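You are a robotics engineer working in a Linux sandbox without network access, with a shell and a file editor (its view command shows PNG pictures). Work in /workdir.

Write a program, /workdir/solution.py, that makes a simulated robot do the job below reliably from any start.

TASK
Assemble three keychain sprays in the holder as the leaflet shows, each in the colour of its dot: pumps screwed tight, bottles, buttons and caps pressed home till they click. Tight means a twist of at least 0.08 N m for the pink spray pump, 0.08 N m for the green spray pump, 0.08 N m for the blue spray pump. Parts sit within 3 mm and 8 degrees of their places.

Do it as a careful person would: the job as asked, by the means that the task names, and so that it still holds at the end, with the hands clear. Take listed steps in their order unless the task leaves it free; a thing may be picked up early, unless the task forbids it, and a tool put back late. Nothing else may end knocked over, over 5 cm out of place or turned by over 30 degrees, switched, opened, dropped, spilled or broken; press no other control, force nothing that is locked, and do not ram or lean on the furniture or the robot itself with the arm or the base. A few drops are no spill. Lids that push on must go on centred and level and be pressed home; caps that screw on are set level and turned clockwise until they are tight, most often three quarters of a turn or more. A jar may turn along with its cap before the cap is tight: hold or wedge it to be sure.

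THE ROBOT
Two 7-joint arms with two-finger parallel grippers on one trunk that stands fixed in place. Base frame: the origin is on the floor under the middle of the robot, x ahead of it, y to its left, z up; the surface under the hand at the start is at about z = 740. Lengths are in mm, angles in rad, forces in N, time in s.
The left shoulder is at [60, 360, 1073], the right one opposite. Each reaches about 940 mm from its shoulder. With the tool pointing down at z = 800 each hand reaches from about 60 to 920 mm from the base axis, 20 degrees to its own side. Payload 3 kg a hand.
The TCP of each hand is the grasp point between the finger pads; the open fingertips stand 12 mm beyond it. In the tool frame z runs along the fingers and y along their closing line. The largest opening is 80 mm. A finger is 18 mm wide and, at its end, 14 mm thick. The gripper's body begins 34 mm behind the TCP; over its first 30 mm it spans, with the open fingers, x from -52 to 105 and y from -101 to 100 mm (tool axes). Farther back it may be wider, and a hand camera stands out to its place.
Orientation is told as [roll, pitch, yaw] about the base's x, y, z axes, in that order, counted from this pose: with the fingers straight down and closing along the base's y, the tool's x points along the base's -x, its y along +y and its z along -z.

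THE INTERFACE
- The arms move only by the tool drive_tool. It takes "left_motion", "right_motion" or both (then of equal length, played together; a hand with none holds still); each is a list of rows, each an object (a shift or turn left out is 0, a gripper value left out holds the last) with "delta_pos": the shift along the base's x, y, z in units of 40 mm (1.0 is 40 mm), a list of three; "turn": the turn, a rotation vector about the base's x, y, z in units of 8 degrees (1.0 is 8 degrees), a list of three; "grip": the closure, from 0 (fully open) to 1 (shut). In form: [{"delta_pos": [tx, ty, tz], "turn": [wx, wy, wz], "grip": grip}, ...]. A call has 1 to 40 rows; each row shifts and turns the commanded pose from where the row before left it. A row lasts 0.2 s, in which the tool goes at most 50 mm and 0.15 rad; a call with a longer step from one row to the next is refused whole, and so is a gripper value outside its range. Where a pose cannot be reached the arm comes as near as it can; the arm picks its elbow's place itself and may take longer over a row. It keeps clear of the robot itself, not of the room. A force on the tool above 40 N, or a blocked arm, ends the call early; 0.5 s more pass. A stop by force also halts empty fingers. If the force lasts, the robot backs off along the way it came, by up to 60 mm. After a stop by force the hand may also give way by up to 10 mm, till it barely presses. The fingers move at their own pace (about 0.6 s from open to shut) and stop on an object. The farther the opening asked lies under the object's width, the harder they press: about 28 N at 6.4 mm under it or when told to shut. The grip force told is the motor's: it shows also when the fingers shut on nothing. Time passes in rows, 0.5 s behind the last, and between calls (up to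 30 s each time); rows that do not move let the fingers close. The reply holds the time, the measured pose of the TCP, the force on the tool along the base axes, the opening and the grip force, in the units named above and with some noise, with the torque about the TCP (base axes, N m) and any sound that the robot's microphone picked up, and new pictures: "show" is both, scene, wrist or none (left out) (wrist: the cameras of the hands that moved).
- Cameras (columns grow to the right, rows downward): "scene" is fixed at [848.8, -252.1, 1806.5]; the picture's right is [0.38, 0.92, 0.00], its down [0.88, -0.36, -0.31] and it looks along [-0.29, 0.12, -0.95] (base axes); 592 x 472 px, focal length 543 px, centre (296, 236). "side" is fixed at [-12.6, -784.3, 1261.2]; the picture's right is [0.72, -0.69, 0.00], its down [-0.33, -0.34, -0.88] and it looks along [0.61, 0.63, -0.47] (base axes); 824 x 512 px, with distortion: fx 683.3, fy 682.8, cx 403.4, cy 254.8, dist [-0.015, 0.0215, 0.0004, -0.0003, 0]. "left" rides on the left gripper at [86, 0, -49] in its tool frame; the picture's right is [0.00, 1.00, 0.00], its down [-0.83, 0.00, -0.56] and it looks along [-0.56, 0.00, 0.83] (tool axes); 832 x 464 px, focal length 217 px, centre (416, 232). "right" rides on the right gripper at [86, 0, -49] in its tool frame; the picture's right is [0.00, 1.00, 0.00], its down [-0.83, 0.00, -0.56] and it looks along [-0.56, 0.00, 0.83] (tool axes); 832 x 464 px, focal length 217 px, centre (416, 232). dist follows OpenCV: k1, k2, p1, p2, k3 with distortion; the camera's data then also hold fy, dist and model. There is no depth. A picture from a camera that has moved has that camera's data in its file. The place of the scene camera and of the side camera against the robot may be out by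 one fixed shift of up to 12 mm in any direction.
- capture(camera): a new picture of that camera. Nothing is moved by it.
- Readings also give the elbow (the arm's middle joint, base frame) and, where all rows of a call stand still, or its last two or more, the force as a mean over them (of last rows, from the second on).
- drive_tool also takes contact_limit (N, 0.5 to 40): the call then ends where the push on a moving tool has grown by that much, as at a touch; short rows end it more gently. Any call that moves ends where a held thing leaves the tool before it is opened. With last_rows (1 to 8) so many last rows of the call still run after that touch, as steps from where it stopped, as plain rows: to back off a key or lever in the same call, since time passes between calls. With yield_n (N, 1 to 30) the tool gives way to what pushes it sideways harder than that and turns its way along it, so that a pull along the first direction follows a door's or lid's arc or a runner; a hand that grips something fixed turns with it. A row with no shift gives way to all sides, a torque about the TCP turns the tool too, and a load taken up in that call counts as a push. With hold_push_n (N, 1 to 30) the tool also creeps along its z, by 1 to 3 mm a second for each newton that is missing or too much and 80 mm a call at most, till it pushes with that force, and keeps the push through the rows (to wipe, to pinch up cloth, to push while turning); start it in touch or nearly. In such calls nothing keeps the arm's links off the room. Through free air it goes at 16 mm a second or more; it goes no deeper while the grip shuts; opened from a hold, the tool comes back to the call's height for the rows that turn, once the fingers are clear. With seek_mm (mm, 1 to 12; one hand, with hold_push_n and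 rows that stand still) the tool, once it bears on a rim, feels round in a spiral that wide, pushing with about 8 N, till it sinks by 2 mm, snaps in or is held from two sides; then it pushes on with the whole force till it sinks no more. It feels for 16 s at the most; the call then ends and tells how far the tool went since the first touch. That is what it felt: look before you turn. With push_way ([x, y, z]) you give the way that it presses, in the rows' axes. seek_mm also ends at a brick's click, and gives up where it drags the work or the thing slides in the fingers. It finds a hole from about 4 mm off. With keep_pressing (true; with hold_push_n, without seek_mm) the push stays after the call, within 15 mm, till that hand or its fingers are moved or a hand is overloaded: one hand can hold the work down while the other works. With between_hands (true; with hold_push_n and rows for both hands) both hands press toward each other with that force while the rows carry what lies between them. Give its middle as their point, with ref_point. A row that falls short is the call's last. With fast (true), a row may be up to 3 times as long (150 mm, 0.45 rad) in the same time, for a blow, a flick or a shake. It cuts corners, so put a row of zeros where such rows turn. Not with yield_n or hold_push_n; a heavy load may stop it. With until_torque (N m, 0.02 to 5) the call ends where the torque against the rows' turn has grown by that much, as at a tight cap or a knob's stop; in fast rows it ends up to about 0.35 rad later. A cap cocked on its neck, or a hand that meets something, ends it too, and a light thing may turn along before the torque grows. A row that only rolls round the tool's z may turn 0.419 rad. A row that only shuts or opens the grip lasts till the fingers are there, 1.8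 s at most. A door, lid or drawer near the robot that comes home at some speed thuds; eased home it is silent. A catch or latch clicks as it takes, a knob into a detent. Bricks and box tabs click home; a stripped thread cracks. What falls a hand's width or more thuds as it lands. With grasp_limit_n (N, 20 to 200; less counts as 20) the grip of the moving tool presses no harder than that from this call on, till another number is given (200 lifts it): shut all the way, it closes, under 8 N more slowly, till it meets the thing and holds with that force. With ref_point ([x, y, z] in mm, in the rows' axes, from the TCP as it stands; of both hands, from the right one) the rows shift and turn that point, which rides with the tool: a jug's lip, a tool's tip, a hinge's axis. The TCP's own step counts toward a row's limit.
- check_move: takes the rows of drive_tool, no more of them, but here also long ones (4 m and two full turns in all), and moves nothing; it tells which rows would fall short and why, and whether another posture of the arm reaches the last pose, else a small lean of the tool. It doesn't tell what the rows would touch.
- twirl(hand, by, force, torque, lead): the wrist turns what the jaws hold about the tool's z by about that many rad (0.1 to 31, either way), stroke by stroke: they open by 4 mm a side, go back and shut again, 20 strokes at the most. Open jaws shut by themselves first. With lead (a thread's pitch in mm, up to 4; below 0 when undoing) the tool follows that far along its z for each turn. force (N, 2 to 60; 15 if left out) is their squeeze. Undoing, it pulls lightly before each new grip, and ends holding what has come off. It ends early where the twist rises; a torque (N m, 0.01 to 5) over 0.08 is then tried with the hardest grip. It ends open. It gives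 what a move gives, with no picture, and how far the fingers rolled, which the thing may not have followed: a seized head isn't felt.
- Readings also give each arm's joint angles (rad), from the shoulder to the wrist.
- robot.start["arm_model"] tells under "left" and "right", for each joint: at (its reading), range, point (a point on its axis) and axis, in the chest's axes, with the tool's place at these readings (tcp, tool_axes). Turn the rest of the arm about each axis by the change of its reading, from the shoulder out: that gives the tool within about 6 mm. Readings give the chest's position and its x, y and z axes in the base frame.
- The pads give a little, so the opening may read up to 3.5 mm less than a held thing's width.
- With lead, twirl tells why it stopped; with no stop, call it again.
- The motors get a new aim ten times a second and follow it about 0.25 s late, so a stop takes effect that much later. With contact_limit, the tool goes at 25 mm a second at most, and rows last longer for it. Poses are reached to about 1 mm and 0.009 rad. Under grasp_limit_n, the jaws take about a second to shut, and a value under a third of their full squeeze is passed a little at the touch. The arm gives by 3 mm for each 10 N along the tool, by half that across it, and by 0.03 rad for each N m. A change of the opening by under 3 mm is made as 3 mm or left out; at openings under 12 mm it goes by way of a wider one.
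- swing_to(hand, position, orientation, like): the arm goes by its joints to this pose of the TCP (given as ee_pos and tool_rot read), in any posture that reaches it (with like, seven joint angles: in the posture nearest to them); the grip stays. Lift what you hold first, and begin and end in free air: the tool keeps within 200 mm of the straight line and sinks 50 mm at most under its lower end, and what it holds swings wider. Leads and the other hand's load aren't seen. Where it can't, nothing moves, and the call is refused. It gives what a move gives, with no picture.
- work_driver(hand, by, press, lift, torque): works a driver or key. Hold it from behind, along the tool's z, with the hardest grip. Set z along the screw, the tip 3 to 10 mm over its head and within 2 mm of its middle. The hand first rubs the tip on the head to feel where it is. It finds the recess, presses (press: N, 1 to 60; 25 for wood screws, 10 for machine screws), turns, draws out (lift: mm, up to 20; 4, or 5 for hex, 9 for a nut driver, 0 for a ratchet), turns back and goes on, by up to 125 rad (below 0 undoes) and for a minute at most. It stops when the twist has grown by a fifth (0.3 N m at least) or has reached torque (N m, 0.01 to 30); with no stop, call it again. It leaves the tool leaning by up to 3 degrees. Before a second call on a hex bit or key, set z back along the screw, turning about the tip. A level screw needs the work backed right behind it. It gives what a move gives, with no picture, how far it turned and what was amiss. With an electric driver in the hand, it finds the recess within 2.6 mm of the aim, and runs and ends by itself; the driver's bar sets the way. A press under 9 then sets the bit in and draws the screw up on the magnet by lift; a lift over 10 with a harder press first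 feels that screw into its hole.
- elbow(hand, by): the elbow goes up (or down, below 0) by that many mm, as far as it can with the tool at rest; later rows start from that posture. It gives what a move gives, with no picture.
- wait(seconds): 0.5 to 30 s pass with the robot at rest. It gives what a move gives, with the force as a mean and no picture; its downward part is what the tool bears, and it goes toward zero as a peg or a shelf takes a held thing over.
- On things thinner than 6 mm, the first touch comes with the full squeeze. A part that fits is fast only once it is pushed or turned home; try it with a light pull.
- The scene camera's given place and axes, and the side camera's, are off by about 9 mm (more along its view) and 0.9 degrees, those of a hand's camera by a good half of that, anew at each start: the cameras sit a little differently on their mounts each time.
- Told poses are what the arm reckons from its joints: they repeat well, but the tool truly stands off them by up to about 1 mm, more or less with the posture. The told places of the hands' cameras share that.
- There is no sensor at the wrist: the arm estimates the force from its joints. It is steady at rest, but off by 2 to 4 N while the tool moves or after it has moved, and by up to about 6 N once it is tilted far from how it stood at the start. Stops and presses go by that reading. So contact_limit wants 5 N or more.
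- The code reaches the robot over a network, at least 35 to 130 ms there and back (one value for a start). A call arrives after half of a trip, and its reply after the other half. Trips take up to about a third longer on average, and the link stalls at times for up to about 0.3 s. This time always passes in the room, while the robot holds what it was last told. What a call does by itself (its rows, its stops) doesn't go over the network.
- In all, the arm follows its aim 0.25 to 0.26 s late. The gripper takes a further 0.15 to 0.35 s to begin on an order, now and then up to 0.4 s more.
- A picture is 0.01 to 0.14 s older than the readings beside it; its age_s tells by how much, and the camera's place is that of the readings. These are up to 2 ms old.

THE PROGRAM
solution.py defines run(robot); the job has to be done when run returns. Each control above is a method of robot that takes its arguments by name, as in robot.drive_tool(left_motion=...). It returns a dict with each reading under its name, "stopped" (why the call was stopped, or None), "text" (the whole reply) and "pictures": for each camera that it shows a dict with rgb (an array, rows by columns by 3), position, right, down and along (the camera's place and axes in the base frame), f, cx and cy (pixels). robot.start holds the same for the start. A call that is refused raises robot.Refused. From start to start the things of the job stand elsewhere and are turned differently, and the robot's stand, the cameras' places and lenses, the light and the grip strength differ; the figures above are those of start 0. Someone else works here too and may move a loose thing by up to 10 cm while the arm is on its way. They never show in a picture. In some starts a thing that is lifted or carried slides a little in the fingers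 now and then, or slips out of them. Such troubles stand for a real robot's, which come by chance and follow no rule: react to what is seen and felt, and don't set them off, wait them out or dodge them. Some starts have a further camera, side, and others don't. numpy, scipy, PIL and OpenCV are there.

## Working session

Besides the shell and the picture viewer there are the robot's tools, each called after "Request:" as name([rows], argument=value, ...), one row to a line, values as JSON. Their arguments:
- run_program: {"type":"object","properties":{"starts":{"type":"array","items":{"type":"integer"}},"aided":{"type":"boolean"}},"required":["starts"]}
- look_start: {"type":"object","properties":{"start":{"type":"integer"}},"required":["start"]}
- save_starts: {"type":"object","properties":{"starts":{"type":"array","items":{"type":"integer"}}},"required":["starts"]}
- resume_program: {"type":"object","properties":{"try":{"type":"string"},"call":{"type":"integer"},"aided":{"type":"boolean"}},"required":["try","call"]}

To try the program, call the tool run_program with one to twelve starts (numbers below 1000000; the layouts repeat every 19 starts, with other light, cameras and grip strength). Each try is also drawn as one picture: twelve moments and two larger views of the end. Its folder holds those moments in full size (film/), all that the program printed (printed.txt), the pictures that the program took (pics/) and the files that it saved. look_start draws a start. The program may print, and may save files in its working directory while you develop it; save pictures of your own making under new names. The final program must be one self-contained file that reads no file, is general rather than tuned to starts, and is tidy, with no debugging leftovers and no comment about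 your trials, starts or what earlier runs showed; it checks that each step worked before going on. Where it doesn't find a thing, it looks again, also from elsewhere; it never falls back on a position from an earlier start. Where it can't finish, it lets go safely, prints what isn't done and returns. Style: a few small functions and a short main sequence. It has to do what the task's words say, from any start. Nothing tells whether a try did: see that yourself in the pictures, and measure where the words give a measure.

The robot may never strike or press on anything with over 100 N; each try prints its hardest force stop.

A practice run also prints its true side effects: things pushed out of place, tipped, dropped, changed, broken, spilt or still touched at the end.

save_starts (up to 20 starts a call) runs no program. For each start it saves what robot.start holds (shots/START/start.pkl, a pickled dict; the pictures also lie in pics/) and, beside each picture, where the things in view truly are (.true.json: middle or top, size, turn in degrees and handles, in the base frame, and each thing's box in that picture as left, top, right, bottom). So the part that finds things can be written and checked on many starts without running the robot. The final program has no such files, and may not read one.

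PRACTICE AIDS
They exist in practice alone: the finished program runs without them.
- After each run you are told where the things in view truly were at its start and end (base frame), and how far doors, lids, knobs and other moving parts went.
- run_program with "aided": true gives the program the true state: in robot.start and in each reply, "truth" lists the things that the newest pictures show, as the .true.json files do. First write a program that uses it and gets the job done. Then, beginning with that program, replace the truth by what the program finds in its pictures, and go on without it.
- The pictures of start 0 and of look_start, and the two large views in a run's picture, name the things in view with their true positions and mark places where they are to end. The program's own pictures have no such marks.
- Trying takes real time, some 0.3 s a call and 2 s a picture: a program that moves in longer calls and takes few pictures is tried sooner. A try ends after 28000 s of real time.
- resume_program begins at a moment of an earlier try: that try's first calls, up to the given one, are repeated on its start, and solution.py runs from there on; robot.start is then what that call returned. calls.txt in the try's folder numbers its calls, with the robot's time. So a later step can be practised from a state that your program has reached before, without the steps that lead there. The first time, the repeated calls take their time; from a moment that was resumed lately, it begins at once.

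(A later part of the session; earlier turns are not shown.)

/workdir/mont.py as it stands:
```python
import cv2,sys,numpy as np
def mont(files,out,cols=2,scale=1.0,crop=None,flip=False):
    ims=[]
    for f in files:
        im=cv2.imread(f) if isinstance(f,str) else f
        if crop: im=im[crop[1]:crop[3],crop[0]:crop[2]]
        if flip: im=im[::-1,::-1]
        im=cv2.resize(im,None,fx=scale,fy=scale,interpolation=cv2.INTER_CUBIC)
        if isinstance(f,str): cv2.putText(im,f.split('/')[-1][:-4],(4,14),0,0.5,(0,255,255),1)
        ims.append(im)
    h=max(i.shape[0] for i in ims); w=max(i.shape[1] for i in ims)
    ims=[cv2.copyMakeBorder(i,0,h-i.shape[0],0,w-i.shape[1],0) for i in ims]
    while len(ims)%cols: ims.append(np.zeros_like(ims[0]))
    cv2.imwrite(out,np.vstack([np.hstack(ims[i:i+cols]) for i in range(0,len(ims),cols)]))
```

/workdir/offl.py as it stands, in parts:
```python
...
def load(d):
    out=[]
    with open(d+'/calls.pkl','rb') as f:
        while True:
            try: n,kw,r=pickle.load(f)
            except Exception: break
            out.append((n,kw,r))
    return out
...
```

```bash
cd /workdir && cat src/d_parts.py; cat dev_log.py t_full.py mk.sh ev.sh
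```

```text
# ------------------------------------------------------------------ finding the parts

CELL = 3.5


class Part:
    def __init__(self, kind, colour, where=None):
        self.kind, self.colour, self.pose = kind, colour, where
        self.fitted = False
        self.chances = 2        # to move it out of a tight corner before its turn

    def __str__(self):
        return f'{self.colour} {self.kind.name}'

    def solids(self):
        return [] if self.pose is None else moved(self.pose, self.kind.solids)


def outline(view, shapes):
    """Points on the outline of the shapes in a view, their pixels and the outline's normals there."""
    hulls, found = [], []
    for points in shapes:
        pixels = view.project(points)
        order = cv2.convexHull(np.float32(pixels), returnPoints=False)[:, 0]
        ring = np.c_[points, pixels][np.r_[order, order[0]]]
        edges = np.diff(ring, axis=0)
        lengths = norm(edges[:, 3:], axis=1) + 1e-9
        normals = edges[:, [4, 3]] * (1, -1) / lengths[:, None]
        ends = np.cumsum(lengths)
        count = int(np.clip(ends[-1] / 2, 8, 90))
        along = (np.arange(count) + 0.5) * ends[-1] / count
        i = np.searchsorted(ends, along)
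        points = ring[i + 1, :3] - edges[i, :3] * ((ends[i] - along) / lengths[i])[:, None]
        hulls.append((normals, (normals * ring[1:, 3:]).sum(1)))
        found.append(np.c_[points, view.project(points), normals[i]])
    for i, j in permutations(range(len(shapes)), 2):
        beyond = found[i][:, 3:5] + found[i][:, 5:]
        found[i] = found[i][(beyond @ hulls[j][0].T - hulls[j][1]).max(1) > 0.5]
    return np.split(np.concatenate(found), (3, 5), axis=1)


def edge_misses(view, colour, pixels, normals, reach):
    """How far out the colour's edge lies from each outline point, whether there is one, and whether that can be told."""
    line = pixels[:, None] + np.linspace(-reach, reach, 13)[:, None] * normals[:, None]
    labels = view.labels_at(line)
    own = labels == COLOURS.index(colour)
    told = own[:, :3].any(1) | (labels[:, :7] < 0).all(1)
    edge = own[:, :4].any(1) & ~own[:, -2:].any(1)
    cover = own.mean(1)
    if reach < 3.5:
        tint = view.sample(line) @ TINTS[colour]
        inner, outer = tint[:, :5].max(1, keepdims=True), tint[:, -2:].mean(1, keepdims=True)
        share = np.clip(((tint - outer) / np.maximum(inner - outer, 1) - 0.15) / 0.7, 0, 1)
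        share = np.maximum.accumulate(share[:, ::-1], axis=1)
        cover = np.where(edge, share.mean(1), cover)
    return (cover - 0.5) * 2 * reach * 13 / 12, edge, told


def best_views(part, views, others):
    """The nearest views of the part, each with the solids that may hide it and those of its colour in line with it."""
    middle, size = part.pose[None, :3, 3], max(norm(shape, axis=1).max() for shape in part.kind.shapes) + 8
    solids, chosen = [s for _, s in others], []
    for view in sorted(views, key=lambda view: norm(view.eye - middle)):
        if view.inside(view.project(middle[0]), 5 - size / 2) and len(chosen) < 6:
            front = in_the_way(middle, view.eye, solids, size)[:, 0]
            line = in_the_way(2 * middle - view.eye, view.eye, solids, size)[:, 0]
            blockers = [s for s, hides in zip(solids, front) if hides]
            if view.sees(apply(part.pose, part.kind.shapes[0][::9]), blockers).mean() > 0.2:
                chosen.append((view, blockers, [s for (colour, s), on in zip(others, line) if on and colour == part.colour]))
    return chosen


def fit(part, views, others=(), slack=(20, 20, 20, 30, 30, 30), axes=np.eye(3), reaches=(7, 5, 3, 3)):
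    """Move the part so that its outline lies on its colour's edges, and tell what share of it then does.

    slack is how far it may shift along and turn about the axes; others are (colour, solid) round it.
    """
    start, stiff, views = part.pose, 1 / np.r_[slack, 0.3], best_views(part, views, others)
    for reach in reaches:
        slopes, misses, good = [np.zeros((0, 7))], [[]], [[]]
        for view, blockers, alike in views:
            points, pixels, normals = outline(view, [apply(part.pose, shape) for shape in part.kind.shapes])
            unit = max(1, part.kind.blur * view.f / norm(view.eye - part.pose[:3, 3]))
            miss, edge, told = edge_misses(view, part.colour, pixels, normals * unit, reach)
            told &= view.sees(points, blockers) & ~in_the_way(2 * points - view.eye, view.eye, alike).any(0)
            q = apply(inv(view.camera), points)
            slope = np.c_[normals, -(normals * q[:, :2]).sum(1) / q[:, 2]] * view.f / unit / q[:, 2:] @ view.camera[:3, :3].T
            twist = np.radians(np.cross(points - part.pose[:3, 3], slope))
            if part.kind in (PUMP, BUTTON, CAP):
                twist -= np.outer(twist @ part.pose[:3, 2], part.pose[:3, 2])
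            slopes.append(np.c_[slope @ axes, twist @ axes, np.ones(len(q))][told])
            misses.append(miss[told])
            good.append(edge[told] | (reach > 3.5))
        slopes, misses, good = map(np.concatenate, (slopes, misses, good))
        gone, step = np.r_[(part.pose - start)[:3, 3] @ axes, turn_between(start, part.pose) @ axes, 0], np.zeros(7)
        for _ in range(4):
            weights = 0.5 * good / (1 + ((misses - slopes @ step) / (0.7 if reach < 3.5 else reach / 2)) ** 2)
            step = np.linalg.solve(slopes.T * weights @ slopes + np.diag(stiff ** 2),
                                   slopes.T @ (weights * misses) - stiff ** 2 * gone)
        part.pose = pose(part.pose[:3, 3] + axes @ step[:3], axes @ step[3:6]) @ shift(*-part.pose[:3, 3]) @ part.pose
    return (good * np.exp(-(misses - slopes @ step) ** 2 / 2)).sum() / (len(good) + 25)


def tube_scores(views, middle, axes):
    """For each axis of a pump, how clearly a thin line shows where its tube would then be (0 to 1)."""
    points = middle - np.linspace(18, 66, 9)[:, None] * axes[:, None]
    total, count = np.zeros((2, len(axes)))
    for view, blockers, _ in views:
        across = np.cross(axes, middle - view.eye)
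        across *= max(1, norm(middle - view.eye) / view.f) / norm(across, axis=1, keepdims=True)
        strip = points[:, :, None] + np.arange(-5, 6)[:, None] * across[:, None, None]
        grey = np.log(view.sample(view.project(strip)).mean(-1) + 8)
        left, right = grey[..., 3:-3] - grey[..., :-6], grey[..., 3:-3] - grey[..., 6:]
        ridge = np.maximum(np.minimum(left, right), -0.6 * np.maximum(left, right)).max(-1)
        seen = view.sees(points.reshape(-1, 3), blockers).reshape(ridge.shape)
        total += (np.clip(ridge / 0.12, 0, 1) * seen).sum(1)
        count += seen.sum(1)
    return total / (count + 5)


def variants(part, views, others):
    """The poses about the part's middle that its main piece cannot tell apart, each with what else speaks for it."""
    T, middle = part.pose, part.pose[:3, 3]
    if part.kind is PUMP:
        poses = np.array([pose(middle, (0, 0, yaw)) @ spin(y=tilt) for yaw in range(0, 360, 4) for tilt in (90, 80, 100)])
        scores = tube_scores(best_views(part, views, others), middle, poses[:, :3, 2]).reshape(-1, 3) * (1, 0.8, 0.8)
        best = scores.max(1)
        peaks = np.flatnonzero(best == ndimage.maximum_filter1d(best, 15, mode='wrap'))
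        return [(poses[3 * i + scores[i].argmax()], 0.4 * min(best[i], 0.8) - 0.2) for i in sorted(peaks, key=best.item)[-3:]]
    if part.kind is COLLAR:
        poses = [T @ spin(z=yaw) for yaw in range(0, 360, 5)]
        tabs = np.array([apply(U, list(product((15, 17, 19), (-2, 0, 2), [0]))) for U in poses])
        cover = [(view.labels_at(view.project(tabs)) == COLOURS.index(part.colour)).mean(1) for view in views]
        return [(poses[np.argmax(np.sum(cover, axis=0))], 0)]
    return [(T, 0)] + [(T @ spin(x=180), 0)] * (part.kind is BOTTLE)


def trial(part, guess, views, others):
    """How well the part, near a guessed pose, explains the views, and its pose then."""
    part, results = Part(part.kind, part.colour, guess), []
    if part.kind in (PUMP, COLLAR):
        fit(part, views, others, slack=(20, 20, 20, 1, 1, 1), reaches=(7, 4))
    for part.pose, bonus in variants(part, views, others):
        share = fit(part, views, others, slack=(20, 20, 20) + (2 if part.kind is PUMP else 10,) * 3)
        results.append((share + bonus, part.pose))
    return max(results, key=first)


def coloured_space(bench, views):
    """For each colour, the points over the table that show it in nearly all views that see them."""
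    grid = np.mgrid[-231:225:CELL, -548:540:CELL, -25:34:CELL].reshape(3, -1).T
    points, votes, space = apply(bench.holder, grid), np.zeros((4, len(grid)), np.uint8), {}
    for view in views:
        votes[view.labels_at(view.project(points)), np.arange(len(grid))] += 1
    for number, colour in enumerate(COLOURS):
        some = points[votes[number] >= min(3, len(views))]
        some = some[(distance(some, bench.furniture) > 1) & (distance(some, moved(bench.holder, LEAFLET + CLUTTER)) > 7)]
        yes, no = np.zeros((2, len(some)))
        for view in views:
            labels, seen = view.labels_at(view.project(some)), view.sees(some, bench.screens)
            yes += seen & (labels == number)
            no += seen & (labels < 0)
        space[colour] = some[(yes >= 2) & (no <= 0.2 * yes)]
    return space


def clumps(points):
    if len(points) == 0:
        return []
    cells = tuple(np.int_((points - points.min(0)) / (1.1 * CELL)).T)
    filled = np.zeros(np.max(cells, axis=1) + 1, bool)
    filled[cells] = True
    numbers = ndimage.label(filled)[0][cells]
    return [points[numbers == n] for n in np.flatnonzero(np.bincount(numbers) >= 8)]


def guesses(kind, clump):
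    """The few resting poses in which the kind of part best fills a clump."""
    solids = kind.solids[:len(kind.shapes)]
    volume = sum(2 * s.half[2] * (4 * s.half[0] * s.half[1] - 0.86 * s.radius ** 2) for s in solids) / CELL ** 3
    if not 0.25 < len(clump) / volume < 8:
        return []
    thin = max(1, len(clump) // 300)
    points, ranked = clump[::thin], []
    for tilt in (0, 90):
        tries = []
        for yaw in range(0, 180 if tilt else 90 if kind.square else 1, 15):
            T = pose(points.mean(0), (0, 0, yaw)) @ spin(y=tilt)
            for reach in (8, 4, 1):
                inside = distance(points, moved(T, solids)) < reach
                T[:3, 3] = points[inside].mean(0) if inside.any() else T[:3, 3]
            common = min(inside.sum() * thin, volume)
            tries.append((common / (len(clump) + volume - common), T))
        ranked.append(max(tries, key=first))
    best = max(ranked, key=first)[0]
    return [T for overlap, T in ranked if overlap > max(0.2, 0.7 * best)][:1 if kind is PUMP else 2]


def search(bench, views):
    """Give each part that has no pose the clump of its colour which it explains best."""
    for colour, space in coloured_space(bench, views).items():
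        kin, tried = [part for part in bench.parts if part.colour == colour], {}
        while True:
            space = space[distance(space, [s for part in kin for s in part.solids()]) > 4]
            options = []
            for part, clump in product([part for part in kin if part.pose is None], clumps(space)):
                key = str(part), clump.tobytes()
                if key not in tried:
                    tried[key] = [trial(part, T, views, bench.round(part)) for T in guesses(part.kind, clump)]
                options += [(share, T, part) for share, T in tried[key]]
            share, T, part = max(options, key=first, default=(0, None, None))
            if share < 0.33:
                break
            part.pose, part.share = T, share
            part.rival = max([s for s, U, p in options if p is not part and norm(U[:3, 3] - T[:3, 3]) < 12], default=0)
            part.flip = max([s for s, U, p in options if p is part and (angle(U[:3, 2], T[:3, 2]) > 40 or norm(U[:3, 3] - T[:3, 3]) > 12)], default=0)


# ---------------------------------------------------------------- development harness
import pickle as _pickle, time as _time, traceback as _tb
class Logged:
    def __init__(s, robot):
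        s._r = robot; s.start = robot.start; s.Refused = robot.Refused; s.n = 0; s.t = 0
        s.f = open('calls.pkl', 'wb'); s.put('start', {}, robot.start)
    def put(s, name, kw, r):
        r = dict(r)
        if 'pictures' in r:
            r['pictures'] = {k: {**p, 'rgb': cv2.imencode('.png', np.asarray(p['rgb']), [cv2.IMWRITE_PNG_COMPRESSION, 1])[1]} for k, p in r['pictures'].items() if k != 'side'}
        _pickle.dump((name, kw, r), s.f); s.f.flush()
    def __getattr__(s, name):
        def call(**kw):
            s.n += 1
            if s.t > 1700: raise RuntimeError('dev time limit')
            try: r = getattr(s._r, name)(**kw)
            except s.Refused as e:
                s.put(name, kw, {'refused': str(e)}); raise
            s.put(name, kw, r); s.t = r.get('time_s', s.t)
            return r
        return call
import sys as _sys
_run = run
_TN={'bumper':'bottle bumper','bottle':'mini bottle','collar':'key ring collar','pump':'spray pump','button':'spray button','cap':'dust cap'}
_TC={'bumper':[0,0,0],'bottle':[0,0,9.5],'collar':[12.5,0,0],'pump':[0,0,-25],'button':[0,0,0],'cap':[0,0,0]}
_G={'truth':{}}
def _ev(*a):
    print(f"{_G['r'].n:4d} {_G['r'].t:6.0f}", *a, file=_G['ev'], flush=True)
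def _f(v,n=1): return '['+' '.join(f'{x:.{n}f}' for x in np.ravel(v))+']'
def _err(p,T):
    t=_G['truth'].get(p.colour+' '+_TN[p.kind.name])
    if t is None or T is None: return ''
    s=f"err {_f(apply(T,_TC[p.kind.name])-t['centre'])} tilt {angle(T[:3,2],(0,0,1)):.0f}/{t.get('tilt')}"
    if p.kind.faces_dot: s+=f" yaw {np.degrees(np.arctan2(T[1,0],T[0,0])):.0f}/{t.get('yaw')}"
    return s
_put=Logged.put
def _put2(s,name,kw,r):
    for t in r.get('truth',[]): _G['truth'][t['name']]=t
    _put(s,name,kw,r)
    if name!='start' and 'text' in r:
        for l in r['text'].split('\n'):
            if 'heard' in l: _ev('      ',l)
        if r.get('stopped'): _ev('      stopped:',r['stopped'][:70])
Logged.put=_put2
_look=Arm.look
def _look2(arm):
    v=_look(arm); f=_sys._getframe(1); tags=[]; part=None
    while f and len(tags)<8:
        tags.append(f.f_code.co_name)
        if part is None and isinstance(f.f_locals.get('part'),Part): part=f.f_locals['part']
        f=f.f_back
    b=arm.bench
    _pickle.dump(dict(n=_G['r'].n,tags=tags,arm=arm.name,camera=v.camera,tool=v.tool,width=arm.width,white=arm.white,part=str(part),
        holds={a.name:(str(a.part),a.hold,a.tool,a.width) for a in b.arms},poses={str(p):(p.pose,p.fitted) for p in b.parts},holder=b.holder,dots=b.dots,
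        fix=arm.fix,bias=arm.bias,truth=dict(_G['truth'])),_G['lk']); _G['lk'].flush()
    return v
Arm.look=_look2
def _wrap(name,after):
    fn=globals()[name]
    def w(*a,**k):
        c=_time.process_time()
        r=fn(*a,**k)
        s=after(r,*a,**k)
        if s is not None: _ev(name,s,f'cpu {_time.process_time()-c:.1f}' if _time.process_time()-c>3 else '')
        return r
    w.__dict__=fn.__dict__
    globals()[name]=w
_wrap('survey',lambda r,b:'\n'+'\n'.join(f'         {p} {_f(p.pose[:3,3],0) if p.pose is not None else None} {_err(p,p.pose)}' for p in b.parts if not p.fitted))
_wrap('inspect',lambda r,arm,p:f'{p} {arm.name} share {p.share:.2f} {_err(p,p.pose)}')
_wrap('orient',lambda r,arm,p,v:f'{p} {r} views {len(v)} {hollow.raw} {_err(p,p.pose)}' if p.kind in (BUTTON,CAP,BUMPER) else None)
_wrap('take',lambda r,arm,p,g,v:f'{p} {arm.name} {g.use} cost {g.cost:.1f} w {arm.width:.1f}')
_wrap('measure_hold',lambda r,arm,v:f'{arm.part} {arm.name} share {measure_hold.info[0]:.2f} d(tool) {_f((inv(measure_hold.info[2])@measure_hold.info[1])[:3,3])} {_f(turn_between(np.eye(4),inv(measure_hold.info[2])@measure_hold.info[1]))} {_err(arm.part,arm.tool@inv(arm.hold))}')
_wrap('hand_over',lambda r,g:f'{r.part} to {r.name} w {r.width:.1f}')
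_wrap('set_down',lambda r,arm:f'{arm.name}')
_wrap('lower',lambda r,arm,g,*a:f'{arm.part} over {r:.1f} F {_f(arm.reading("contact_force"))}')
_wrap('feel_in',lambda r,arm,g:f'{r} {_f((arm.tool-g)[:3,3])}')
_wrap('press',lambda r,arm,c,p:f'{r} F {_f(arm.reading("contact_force"))} z {arm.tool[2,3]:.1f}')
_wrap('press_with_fingertips',lambda r,arm,p,c:f'{r}')
_wrap('screw_tight',lambda r,arm,p:f'{r} z {arm.tool[2,3]-p.pose[2,3]-8:.1f}')
_wrap('sits_well',lambda r,arm,p:None if r else f'False {_err(p,p.pose)}')
_wrap('fit_part',lambda r,arm:'DONE '+' '.join(f'{p} {_err(p,p.pose)}' for p in arm.bench.parts if p.fitted and not getattr(p,'_told',0) and not setattr(p,'_told',1)))
_init=Trouble.__init__
def _init2(s,*a):
    _init(s,*a); _ev('TROUBLE',*a)
Trouble.__init__=_init2
def run(robot):
    _G.update(r=Logged(robot),ev=open('events.txt','w'),lk=open('looks.pkl','wb'))
    try: _run(_G['r'])
    except Exception:
        _ev(_tb.format_exc()); print(_tb.format_exc()[-600:])
    print('calls',_G['r'].n,'t',_G['r'].t)
#!/bin/sh
cat /workdir/src/*.py /workdir/dev_log.py "$@" > /workdir/solution.py
#!/bin/sh
# ev.sh run from to
grep -v '^         ' runs/$1/events.txt | grep -v 'stopped: stopped in row.*force on the tool changed' | grep -v -E 'press_home True|feel_in True| survey $' | awk -v a=${2:-0} -v b=${3:-99999} '$1>=a && $1<=b' | sed 's/  */ /g' | cut -c1-140
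```

```bash
cd /workdir && grep -n "def feel_in" -B14 -A22 runs/012_start26/solution.py; cat t22.py t24.py; ls runs; ls runs/013_start26
```

```text
1287-
1288-# ------------------------------------------------------------------ fitting a part
1289-
1290-TORQUE = 0.13       # N m, well over what counts as tight
1291-PITCH, THREAD = 3, 6
1292-
1293-
1294-def lower(arm, goal, beyond=5):
1295-    """Lower the held part till it touches, and tell how far over the goal it then is."""
1296-    if not arm.line(shift(z=10) @ goal, 25, contact_limit=6):
1297-        arm.line(shift(z=-beyond) @ goal, 10, contact_limit=6)
1298-    return (arm.tool - goal)[2, 3]
1299-
1300-
1301:def feel_in(arm, goal):
1302-    """Lower the part onto its seat, feeling round if it lands on a rim, and tell whether it is on."""
1303-    rests = 4.5 + THREAD * (arm.part.kind is PUMP)
1304-    if lower(arm, goal) > rests:
1305-        arm.drive([{}] * 3, hold_push_n=8, seek_mm=4)
1306-    return (arm.tool - goal)[2, 3] < rests
1307-
1308-
1309-def press_home(arm, clicks):
1310-    for push in arm.part.kind.pushes:
1311-        if arm.bench.clicks == clicks:
1312-            arm.line(shift(z=-2 - push / 2) @ arm.tool, 10, contact_limit=push)
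1313-    return arm.bench.clicks > clicks or not arm.part.kind.pushes
1314-
1315-
1316-def screw_tight(arm, goal):
1317-    """Turn the pump clockwise till the twist is there, and tell whether it has then come down its whole thread."""
1318-    arm.part = None
1319-    for _ in range(3):
1320-        reply = arm.call('twirl', hand=arm.name, by=15, force=20, torque=TORQUE, lead=PITCH)
1321-        if reply['stopped']:
1322-            return 'twist' in reply['stopped'] and (arm.tool - goal)[2, 3] < 4
1323-    return False
from offl import *
from collections import Counter
rows=[]
def T_of(p,o):
    T=shift(*p); T[:3,:3]=Rotation.from_euler('xyz',o).as_matrix(); return T@DOWN
for d in sorted(glob.glob('runs/'+sys.argv[1]+'*')):
    C=load(d); st=dict(C[0][2]); J={h:Joints(st,h) for h in ('left','right')}; seen=set()
    for i,(n,kw,r) in enumerate(C):
        if n=='swing_to':
            h=kw['hand']; o='left' if h=='right' else 'right'
            A=T_of(kw['position'],kw['orientation']); B=T_of(st[o+'_ee_pos'],st[o+'_tool_rot'])
            key=(h,tuple(np.round(np.array(kw['position'])/5)),'refused' in r)
            if key not in seen:
                seen.add(key)
                g=gap_to(apply(A,PALM_SKIN),moved(B,PALM+fingers(40)),150)
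                pa=J[h].forward(np.array([kw['like']]))[1][0]; pb=J[o].forward(np.array([st[o+'_joint angles']]))[1][0]
                la=np.linspace(pa[3],pa[5],12); lb=np.linspace(pb[3],pb[5],12)
                f=norm(la[:,None]-lb[None],axis=2).min(); w=norm(pa[5]-pb[5])
                if g<150 or 'refused' in r: rows.append((round(g),round(f),round(w),round(norm((A-B)[:3,3])),round(angle(A[:3,2],B[:3,2])),'REF' if 'refused' in r else 'ok',d[-2:],i))
        st.update({k:v for k,v in r.items() if k!='pictures'})
rows.sort()
print('REF',Counter((r[0]//5*5) for r in rows if r[5]=='REF'))
print('ok',sorted(Counter((r[0]//5*5) for r in rows if r[5]=='ok').items()))
print([r for r in rows if r[5]=='ok'][:25]); print([r for r in rows if r[5]=='REF'][-25:])
from offl import *
def T_of(r,h):
    T=shift(*r[h+'_ee_pos']); T[:3,:3]=Rotation.from_euler('xyz',r[h+'_tool_rot']).as_matrix(); return T@DOWN
rows=[]
for d in sorted(glob.glob('runs/01[23]*')):
    C=load(d); grips={}; prev=None
    for i,(n,kw,r) in enumerate(C):
        if n=='drive_tool' and 'truth' in r:
            h='left' if 'left_motion' in kw else 'right'; m=kw[h+'_motion']
            if 'grip' in m[0]:
                T=T_of(r,h); w=r[h+'_grip_width']
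                B=[t for t in r['truth'] if 'mini' in t['name'] and norm(np.array(t['centre'])-T[:3,3])<50]
                if m[0]['grip']==1 and B and 28<w<36:
                    p=[t for t in prev['truth'] if t['name']==B[0]['name']][0]
                    grips[h]=(i,B[0]['name'],apply(inv(T),B[0]['centre']),w,apply(inv(T_of(prev,h)),p['centre']),p['tilt'],B[0]['tilt'],(p['yaw']-heading(T[:3,0])+45)%90-45)
                elif h in grips:
                    g=grips.pop(h); nx=next((c[2] for c in C[i+1:] if 'truth' in c[2] and h+'_ee_pos' in c[2] and norm(np.array(c[2][h+'_ee_pos'])-T[:3,3])>30),None)
                    if nx is None: continue
                    t=[t for t in nx['truth'] if t['name']==g[1]]
                    stuck=t and norm(apply(inv(T_of(nx,h)),t[0]['centre'])-g[2])<12
                    if abs(g[2][0])<5 and g[2][2]>0: print(d[5:8],d[-2:],h[0],g[0],'before',g[4].round(1),'after',g[2].round(1),f'w {g[3]:.1f} tilt {g[5]}>{g[6]} yaw {g[7]:.0f}','STUCK' if stuck else '')
        if 'truth' in r and 'left_ee_pos' in r: prev=r
002_start0
003_start0
004_start0
005_start0
006_start0
007_start0
008_start0
008_start12
008_start15
008_start4
009_start19
009_start20
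009_start21
009_start22
009_start23
009_start24
009_start25
009_start26
009_start27
009_start28
010_start29
010_start30
010_start31
010_start32
010_start33
010_start34
010_start35
010_start36
010_start37
011_start5
012_start19
012_start20
012_start23
012_start26
012_start31
012_start35
013_start19
013_start20
013_start23
013_start26
013_start29
013_start31
013_start34
013_start35
calls.pkl
calls.txt
events.txt
film
film.png
looks.pkl
pics
printed.txt
solution.py
```

```bash
cd /workdir && cat offl.py cl.py sub.py t9.py t16.py
```

```text
import pickle,glob,sys,time,numpy as np,cv2,json
from mont import mont
np.set_printoptions(precision=2,suppress=True,linewidth=200)
SRC=''.join(open(f).read() for f in sorted(glob.glob('/workdir/src/*.py')))
open('/tmp/core.py','w').write(SRC)
exec(compile(SRC,'/tmp/core.py','exec'))
def load(d):
    out=[]
    with open(d+'/calls.pkl','rb') as f:
        while True:
            try: n,kw,r=pickle.load(f)
            except Exception: break
            out.append((n,kw,r))
    return out
def dec(p): return {**p,'rgb':cv2.imdecode(p['rgb'],1)} if p['rgb'].ndim<3 else p
class Fake:
    """kinematic stand-in"""
    class Refused(Exception): pass
    def __init__(s,start): s.start=start; s.st={**start,'text':''}; s.t=0; s.log=[]
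    def swing_to(s,hand,position,orientation,like):
        dq=np.abs(np.array(like)-s.st[hand+'_joint angles']).max(); s.t+=dq/.65+.7
        s.log.append((hand,np.round(position),np.round(like,2),round(dq,2)))
        s.st.update({hand+'_ee_pos':position,hand+'_tool_rot':orientation,hand+'_joint angles':like,'stopped':None}); return dict(s.st)
    def capture(s,camera): return {'pictures':s.start['pictures']}
def truth_of(C):
    T={}
    for n,kw,r in C:
        for t in r.get('truth',[]): T[t['name']]=t
    return T
def survey_of(d):
    """bench with holder, and uncalibrated views per arm"""
    C=load(d); st=dict(C[0][2]); st['pictures']={k:dec(p) for k,p in st['pictures'].items()}
    f=Fake(st); b=Bench(f); find_holder(b); V={'left':[],'right':[]}
    for n,kw,r in C:
        if n=='capture':
            f.capture=lambda camera,r=r:{'pictures':{camera:dec(r['pictures'][camera])}}
            a=b.arms[kw['camera']=='right']; V[a.name].append(a.look())
            if len(V['right'])==6: break
    T=truth_of(C[:28]); H=np.array(T['blue key ring collar']['centre'])+[98,-275,5]
    return b,V,T,H
TN={'bumper':'bottle bumper','bottle':'mini bottle','collar':'key ring collar','pump':'spray pump','button':'spray button','cap':'dust cap'}
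TC={'bumper':[0,0,0],'bottle':[0,0,9.5],'collar':[12.5,0,0],'pump':[0,0,-25],'button':[0,0,0],'cap':[0,0,0]}
def calibrated(d):
    b,V,T,H=survey_of(d)
    measure_holder(b,[V['left'],V['right']])
    return b,V['left']+V['right'],T,H
def report(p,T):
    if p.pose is None: return f'{p} MISSING'
    t=T.get(p.colour+' '+TN[p.kind.name]); c=apply(p.pose,TC[p.kind.name]); tilt=angle(p.pose[:3,2],(0,0,1))
    e=c-t['centre'] if t else c
    return f'{str(p):13s} sh {getattr(p,"share",0):.2f} riv {getattr(p,"rival",0):.2f} flip {getattr(p,"flip",0):.2f} err {e.round(1)} tilt {tilt:.0f}/{t["tilt"] if t else "?"}'
def draw(v,solids,im=None,k=1,col=(0,255,255)):
    if im is None: im=cv2.resize(v.rgb[...,::-1],None,fx=k,fy=k,interpolation=cv2.INTER_CUBIC)
    for s in solids:
        X=corners(s)
        if apply(inv(v.camera),X)[:,2].min()<5: continue
        h=cv2.convexHull(np.float32((v.project(X)+.5)*k-.5)); cv2.polylines(im,[np.int32(np.clip(h,-9000,9000)*16)],True,col,1,cv2.LINE_AA,4)
    return im
def crop(v,X,r,k,solids=(),sol2=()):
    u,w=v.project(X); import copy
    c=copy.copy(v); c.centre=v.centre-[int(u)-r,int(w)-r]
    c.rgb=cv2.warpAffine(v.rgb,np.float32([[1,0,r-int(u)],[0,1,r-int(w)]]),(2*r,2*r))
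    return draw(c,sol2,draw(c,solids,k=k),k,(0,0,255))
class Run:
    def __init__(s,d):
        s.d=d=d if d.startswith('runs') else 'runs/'+d; s.C=load(d); s.L={}
        with open(d+'/looks.pkl','rb') as f:
            while True:
                try: l=pickle.load(f)
                except Exception: break
                s.L[l['n']]=l
    def view(s,n):
        l=s.L[n]; v=View(dec(s.C[n][2]['pictures'][l['arm']]),l['white']); v.camera,v.tool=l['camera'],l['tool']
        v.hand=moved(v.tool,PALM[:1]+fingers(l['width'])); return v
    def bench(s,n):
        l=s.L[n]; st=dict(s.C[0][2]); st['pictures']={k:dec(p) for k,p in st['pictures'].items()}
        for c in s.C[:n]: st.update({k:v for k,v in c[2].items() if k!='pictures'})
        b=Bench(Fake(dict(s.C[0][2],pictures=st['pictures']))); b.readings.update(st); b.robot.st.update(st); b.set_holder(l['holder']); b.dots=l['dots']; b.P={str(p):p for p in b.parts}
        for p in b.parts: p.pose,p.fitted=l['poses'][str(p)]
        for a in b.arms:
            m=[x for x in s.L.values() if x['arm']==a.name and x['white'] is not None]
            if m: a.fix,a.bias,a.white=m[0]['fix'],m[0]['bias'],m[0]['white']
            a.part=b.P.get(l['holds'][a.name][0]); a.hold=l['holds'][a.name][1]
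        return b
    def truth(s,n,name):
        c,k=name.split(); return s.L[n]['truth'].get(c+' '+TN[k])
    def find(s,tag,part=''): return [n for n,l in s.L.items() if tag in l['tags'] and part in l['part']]
def grid(ims,cols,path='/tmp/v.png'):
    h=max(i.shape[0] for i in ims); w=max(i.shape[1] for i in ims); G=np.zeros((h*-(-len(ims)//cols),w*cols,3),np.uint8)
    for k,i in enumerate(ims): G[k//cols*h:k//cols*h+i.shape[0],k%cols*w:k%cols*w+i.shape[1]]=i
    cv2.imwrite(path,G)
def outl(v,part,r,k,labels=False):
    X=part.pose[:3,3]; im=crop(v,X,r,k); u,w=np.int_(v.project(X)); o=np.array([u-r,w-r])
    if labels:
        lab=cv2.warpAffine(np.uint8(v.labels==COLOURS.index(part.colour)),np.float32([[1,0,-o[0]],[0,1,-o[1]]]),(2*r,2*r))
        cs,_=cv2.findContours(cv2.resize(lab,None,fx=k,fy=k,interpolation=cv2.INTER_NEAREST),cv2.RETR_LIST,cv2.CHAIN_APPROX_NONE); cv2.drawContours(im,cs,-1,(255,255,255),1)
    _,px,_=outline(v,[apply(part.pose,sh) for sh in part.kind.shapes])
    for p in px: cv2.circle(im,tuple(np.int_((p-o+.5)*k-.5)),1,(0,255,255),-1)
    return im
from offl import *
C=load('runs/'+sys.argv[1])
for i in range(int(sys.argv[2]),int(sys.argv[3])+1):
    n,kw,r=C[i]
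    h=kw.get('hand') or kw.get('camera') or ('left' if 'left_motion' in kw else 'right')
    if n=='capture': print(i,'capture',h); continue
    s=f"{i} {n[:5]} {h[0]}"
    if n=='swing_to': s+=f" to {np.round(kw['position'])} {np.degrees(kw['orientation']).round()}"
    elif n=='drive_tool':
        m=kw[h+'_motion']; s+=f" {len(m)}r "+(f"grip {80*(1-m[0]['grip']):.0f}" if 'grip' in m[0] else str((np.array(m[0].get('delta_pos',(0,0,0)))*40*len(m)).round(1)))+' '+' '.join(f'{k[:7]}={v}' for k,v in kw.items() if 'motion' not in k and k!='push_way')
    if 'refused' in r: print(s,'REF'); continue
    s+=f" -> {np.round(r[h+'_ee_pos'],1)} {np.degrees(r[h+'_tool_rot']).round()} F{np.round(r[h+'_contact_force'])} w{r[h+'_grip_width']:.1f}"
    if len(sys.argv)>4:
        t=[t for t in r.get('truth',[]) if all(w in t['name'] for w in sys.argv[4].split())]
        if t: s+=f" T{np.int_(t[0]['centre'])} t{t[0].get('tilt')} y{t[0].get('yaw')}"
    s+=' STOP'*bool(r['stopped'])+' '.join(l for l in r['text'].split('\n') if 'heard' in l)
    print(' '.join(s.split()).replace('. ',' ').replace('.]',']').replace('[ ','['))
def sub(path,*pairs):
    s=open(path).read()
    for a,b in zip(pairs[::2],pairs[1::2]):
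        assert s.count(a)==1,(path,a,s.count(a)); s=s.replace(a,b)
    open(path,'w').write(s)
def between(path,a,b,new):
    s=open(path).read(); i=s.index(a); j=s.index(b,i) if b else len(s)
    open(path,'w').write(s[:i]+new+s[j:])
# kinematic dry run of the whole job
import offl
from offl import *
from t5 import scene
from multiprocessing import Pool
import traceback
def one(s):
    out=[]; b=scene(s); f=b.robot; f.t=0
    def drive_tool(left_motion=None,right_motion=None,**k):
        arm=b.arms[left_motion is None]; rows=left_motion or right_motion; T=inv(arm.bias)@arm.tool; h=arm.name
        for r in rows:
            T=pose(T[:3,3]+40*np.array(r.get('delta_pos',(0,0,0))),8*np.array(r.get('turn',(0,0,0.))))@shift(*-T[:3,3])@T
            if 'grip' in r: f.st[h+'_grip_width']=80*(1-r['grip']); f.t+=.8
            f.t+=.2
        f.t+=.7
        q=arm.joints.solve(T,arm.reading('joint angles')[None])
        if len(q): f.st[h+'_joint angles']=q[0]
        else: out.append(f'   line IK fails {h} {arm.part}')
        f.st.update({h+'_ee_pos':T[:3,3],h+'_tool_rot':Rotation.from_matrix((T@DOWN)[:3,:3]).as_euler('xyz'),'stopped':None})
        return dict(f.st)
    f.drive_tool=drive_tool
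    class V: pass
    def look(arm):
        v=V(); v.eye=(arm.tool@arm.mount)[:3,3]; v.hand=[]; return v
    offl.Arm.look=look
    def pinch(arm,part,hold,least,most):
        w=max(least,min(most,part.kind.width))-1
        f.st[arm.name+'_grip_width']=b.readings[arm.name+'_grip_width']=w
        arm.part,arm.hold,arm.held_width,part.pose=part,hold,w,None
    offl.Arm.pinch=pinch
    def lower(arm,goal,beyond=5): arm.line(goal,15); return 0
    offl.lower=lower; offl.locate=offl.orient=offl.is_there=offl.press=offl.screw_tight=offl.sits_well=lambda *a:True
    offl.settle=offl.measure_hold=lambda *a:0
    seq=[]
    if not hasattr(offl,'_take'): offl._take=offl.take
    def take(arm,part,g,v): seq.append(f'{part.colour[0]}{part.kind.name[:3]}:{arm.name[0]}{g.use[0]}'); offl._take(arm,part,g,v)
    offl.take=take
    t0=time.process_time(); cleared=set()
    try:
        while not all(p.fitted for p in b.parts): next_step(b)
        for a in b.arms: back_off(a)
    except Trouble as e: out.append('   TROUBLE '+str(e)+' @ '+' > '.join(x.name for x in traceback.extract_tb(e.__traceback__))+' '+str(seq[-1:]))
    except Exception: out.append(traceback.format_exc())
    return '\n'.join([f'--- L{s%19} cpu {time.process_time()-t0:.0f} sim {f.t:.0f} picks {len(seq)} '+' '.join(x for x in seq if x[-1]=='m')]+out)
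if __name__=='__main__':
    S=[int(a) for a in sys.argv[1:]] or range(19,38)
    with Pool(2,maxtasksperchild=1) as P:
        for o in P.imap(one,S): print(o,flush=True)
from offl import *
import offl
from multiprocessing import Pool
def one(d):
    R=Run(d); out=[]
    for n in sorted(R.find('hand_over')+R.find('fit_part')):
        b=R.bench(n); G=[a for a in b.arms if a.part]
        if not G: continue
        g=G[0]; p=g.part
        if 'hand_over' in R.L[n]['tags']:
            if R.L[n]['arm']==g.name: continue
            V=[R.view(n-1),R.view(n)]; tag='pass'
        else: V=[R.view(n)]; tag='fit '
        t=R.truth(n,str(p))
        if t is None or (tag=='fit ' and p.kind in (BOTTLE,PUMP)): continue
        def e():
            T=g.tool@inv(g.hold); x=(apply(T,TC[p.kind.name])-t['centre'])@g.tool[:3,:3]
            return f"{x.round(1)} t{angle(T[:3,2],(0,0,1))-t['tilt']:.0f}"+(f" y{(heading(T[:3,0])-t['yaw']+90*(p.kind is BUTTON)+180)%360-180:.0f}" if p.kind.faces_dot else '')
        a=e()
        try: m=measure_hold(g,V); out.append(f'{d[-2:]}{g.name[0]} {n} {tag} {p} {a} -> {e()} sh {measure_hold.info[0]:.2f} m {m:.1f}')
        except Trouble as x: out.append(f'{d[-2:]} {n} {p} {x}')
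    return out
if __name__=='__main__':
  with Pool(2,maxtasksperchild=1) as P: O=sum(P.map(one,sorted(glob.glob('runs/'+sys.argv[1]+'*'))),[])
  print('\n'.join(sorted([' '.join(o.split()) for o in O],key=lambda o:(o.split()[4],o.split()[2]))))
```

```bash
cd /workdir && export OMP_NUM_THREADS=1 OPENBLAS_NUM_THREADS=1 && python t22.py 013 | cut -c1-2500; grep -h -i "refus" runs/013_start*/calls.txt | sort | uniq -c | sort -rn | head -5; python - <<'E'
from offl import *
import collections
c=collections.Counter()
for d in glob.glob('runs/013*'):
    for n,kw,r in load(d):
        if 'refused' in r: c[r['refused'][:260]]+=1
for k,v in c.most_common(5): print(v,k)
E
```

```text
REF Counter({10: 72, 40: 7, 5: 5, 0: 1})
ok [(10, 2), (40, 6), (45, 1), (70, 1), (75, 10), (115, 2), (120, 7), (130, 2), (135, 8), (140, 3), (145, 4)]
[(11, 220, 220, 152, 0, 'ok', '20', 486), (11, 253, 253, 184, 0, 'ok', '23', 754), (41, 242, 242, 184, 0, 'ok', '20', 491), (41, 342, 342, 283, 4, 'ok', '23', 139), (42, 286, 286, 228, 0, 'ok', '23', 759), (43, 277, 277, 229, 0, 'ok', '20', 498), (44, 239, 239, 185, 0, 'ok', '20', 1250), (44, 274, 274, 229, 0, 'ok', '20', 1257), (45, 275, 275, 230, 0, 'ok', '20', 1255), (74, 280, 280, 97, 87, 'ok', '23', 483), (75, 283, 283, 93, 90, 'ok', '23', 389), (76, 290, 290, 94, 90, 'ok', '20', 219), (77, 290, 290, 95, 90, 'ok', '20', 462), (77, 290, 290, 95, 90, 'ok', '26', 189), (78, 292, 292, 96, 90, 'ok', '35', 216), (78, 298, 298, 96, 90, 'ok', '31', 428), (78, 306, 306, 96, 90, 'ok', '29', 277), (78, 308, 308, 96, 90, 'ok', '34', 310), (79, 298, 298, 97, 90, 'ok', '19', 395), (79, 300, 300, 97, 90, 'ok', '19', 762), (119, 345, 345, 282, 2, 'ok', '20', 822), (119, 351, 351, 283, 1, 'ok', '20', 312), (120, 346, 346, 282, 3, 'ok', '20', 234), (120, 346, 346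, 283, 3, 'ok', '26', 204), (121, 347, 347, 283, 3, 'ok', '26', 211)]
[(12, 214, 214, 142, 0, 'REF', '19', 411), (12, 215, 215, 143, 0, 'REF', '31', 675), (12, 216, 216, 141, 0, 'REF', '35', 234), (12, 218, 218, 140, 0, 'REF', '20', 391), (12, 218, 218, 141, 0, 'REF', '20', 388), (12, 219, 219, 141, 0, 'REF', '20', 826), (12, 219, 219, 141, 0, 'REF', '26', 205), (12, 219, 219, 142, 0, 'REF', '31', 744), (12, 219, 219, 143, 0, 'REF', '19', 575), (12, 221, 221, 141, 0, 'REF', '35', 388), (12, 222, 222, 141, 0, 'REF', '35', 991), (12, 223, 223, 143, 0, 'REF', '35', 988), (12, 224, 224, 143, 0, 'REF', '35', 385), (12, 226, 226, 141, 0, 'REF', '20', 734), (12, 226, 226, 141, 0, 'REF', '26', 813), (12, 227, 227, 141, 0, 'REF', '26', 275), (13, 217, 217, 143, 0, 'REF', '35', 231), (13, 224, 224, 143, 0, 'REF', '35', 452), (43, 206, 227, 186, 0, 'REF', '29', 380), (43, 215, 232, 186, 0, 'REF', '19', 864), (43, 222, 238, 185, 0, 'REF', '23', 846), (43, 224, 238, 184, 0, 'REF', '20', 586), (43, 240, 268, 229, 0, 'REF', '19', 869), (43, 248, 274, 228, 0, 'REF', '20', 669), (44, 237, 267, 230, 0, 'REF', '29', 465)]
963 it found no way there; nothing moved
```

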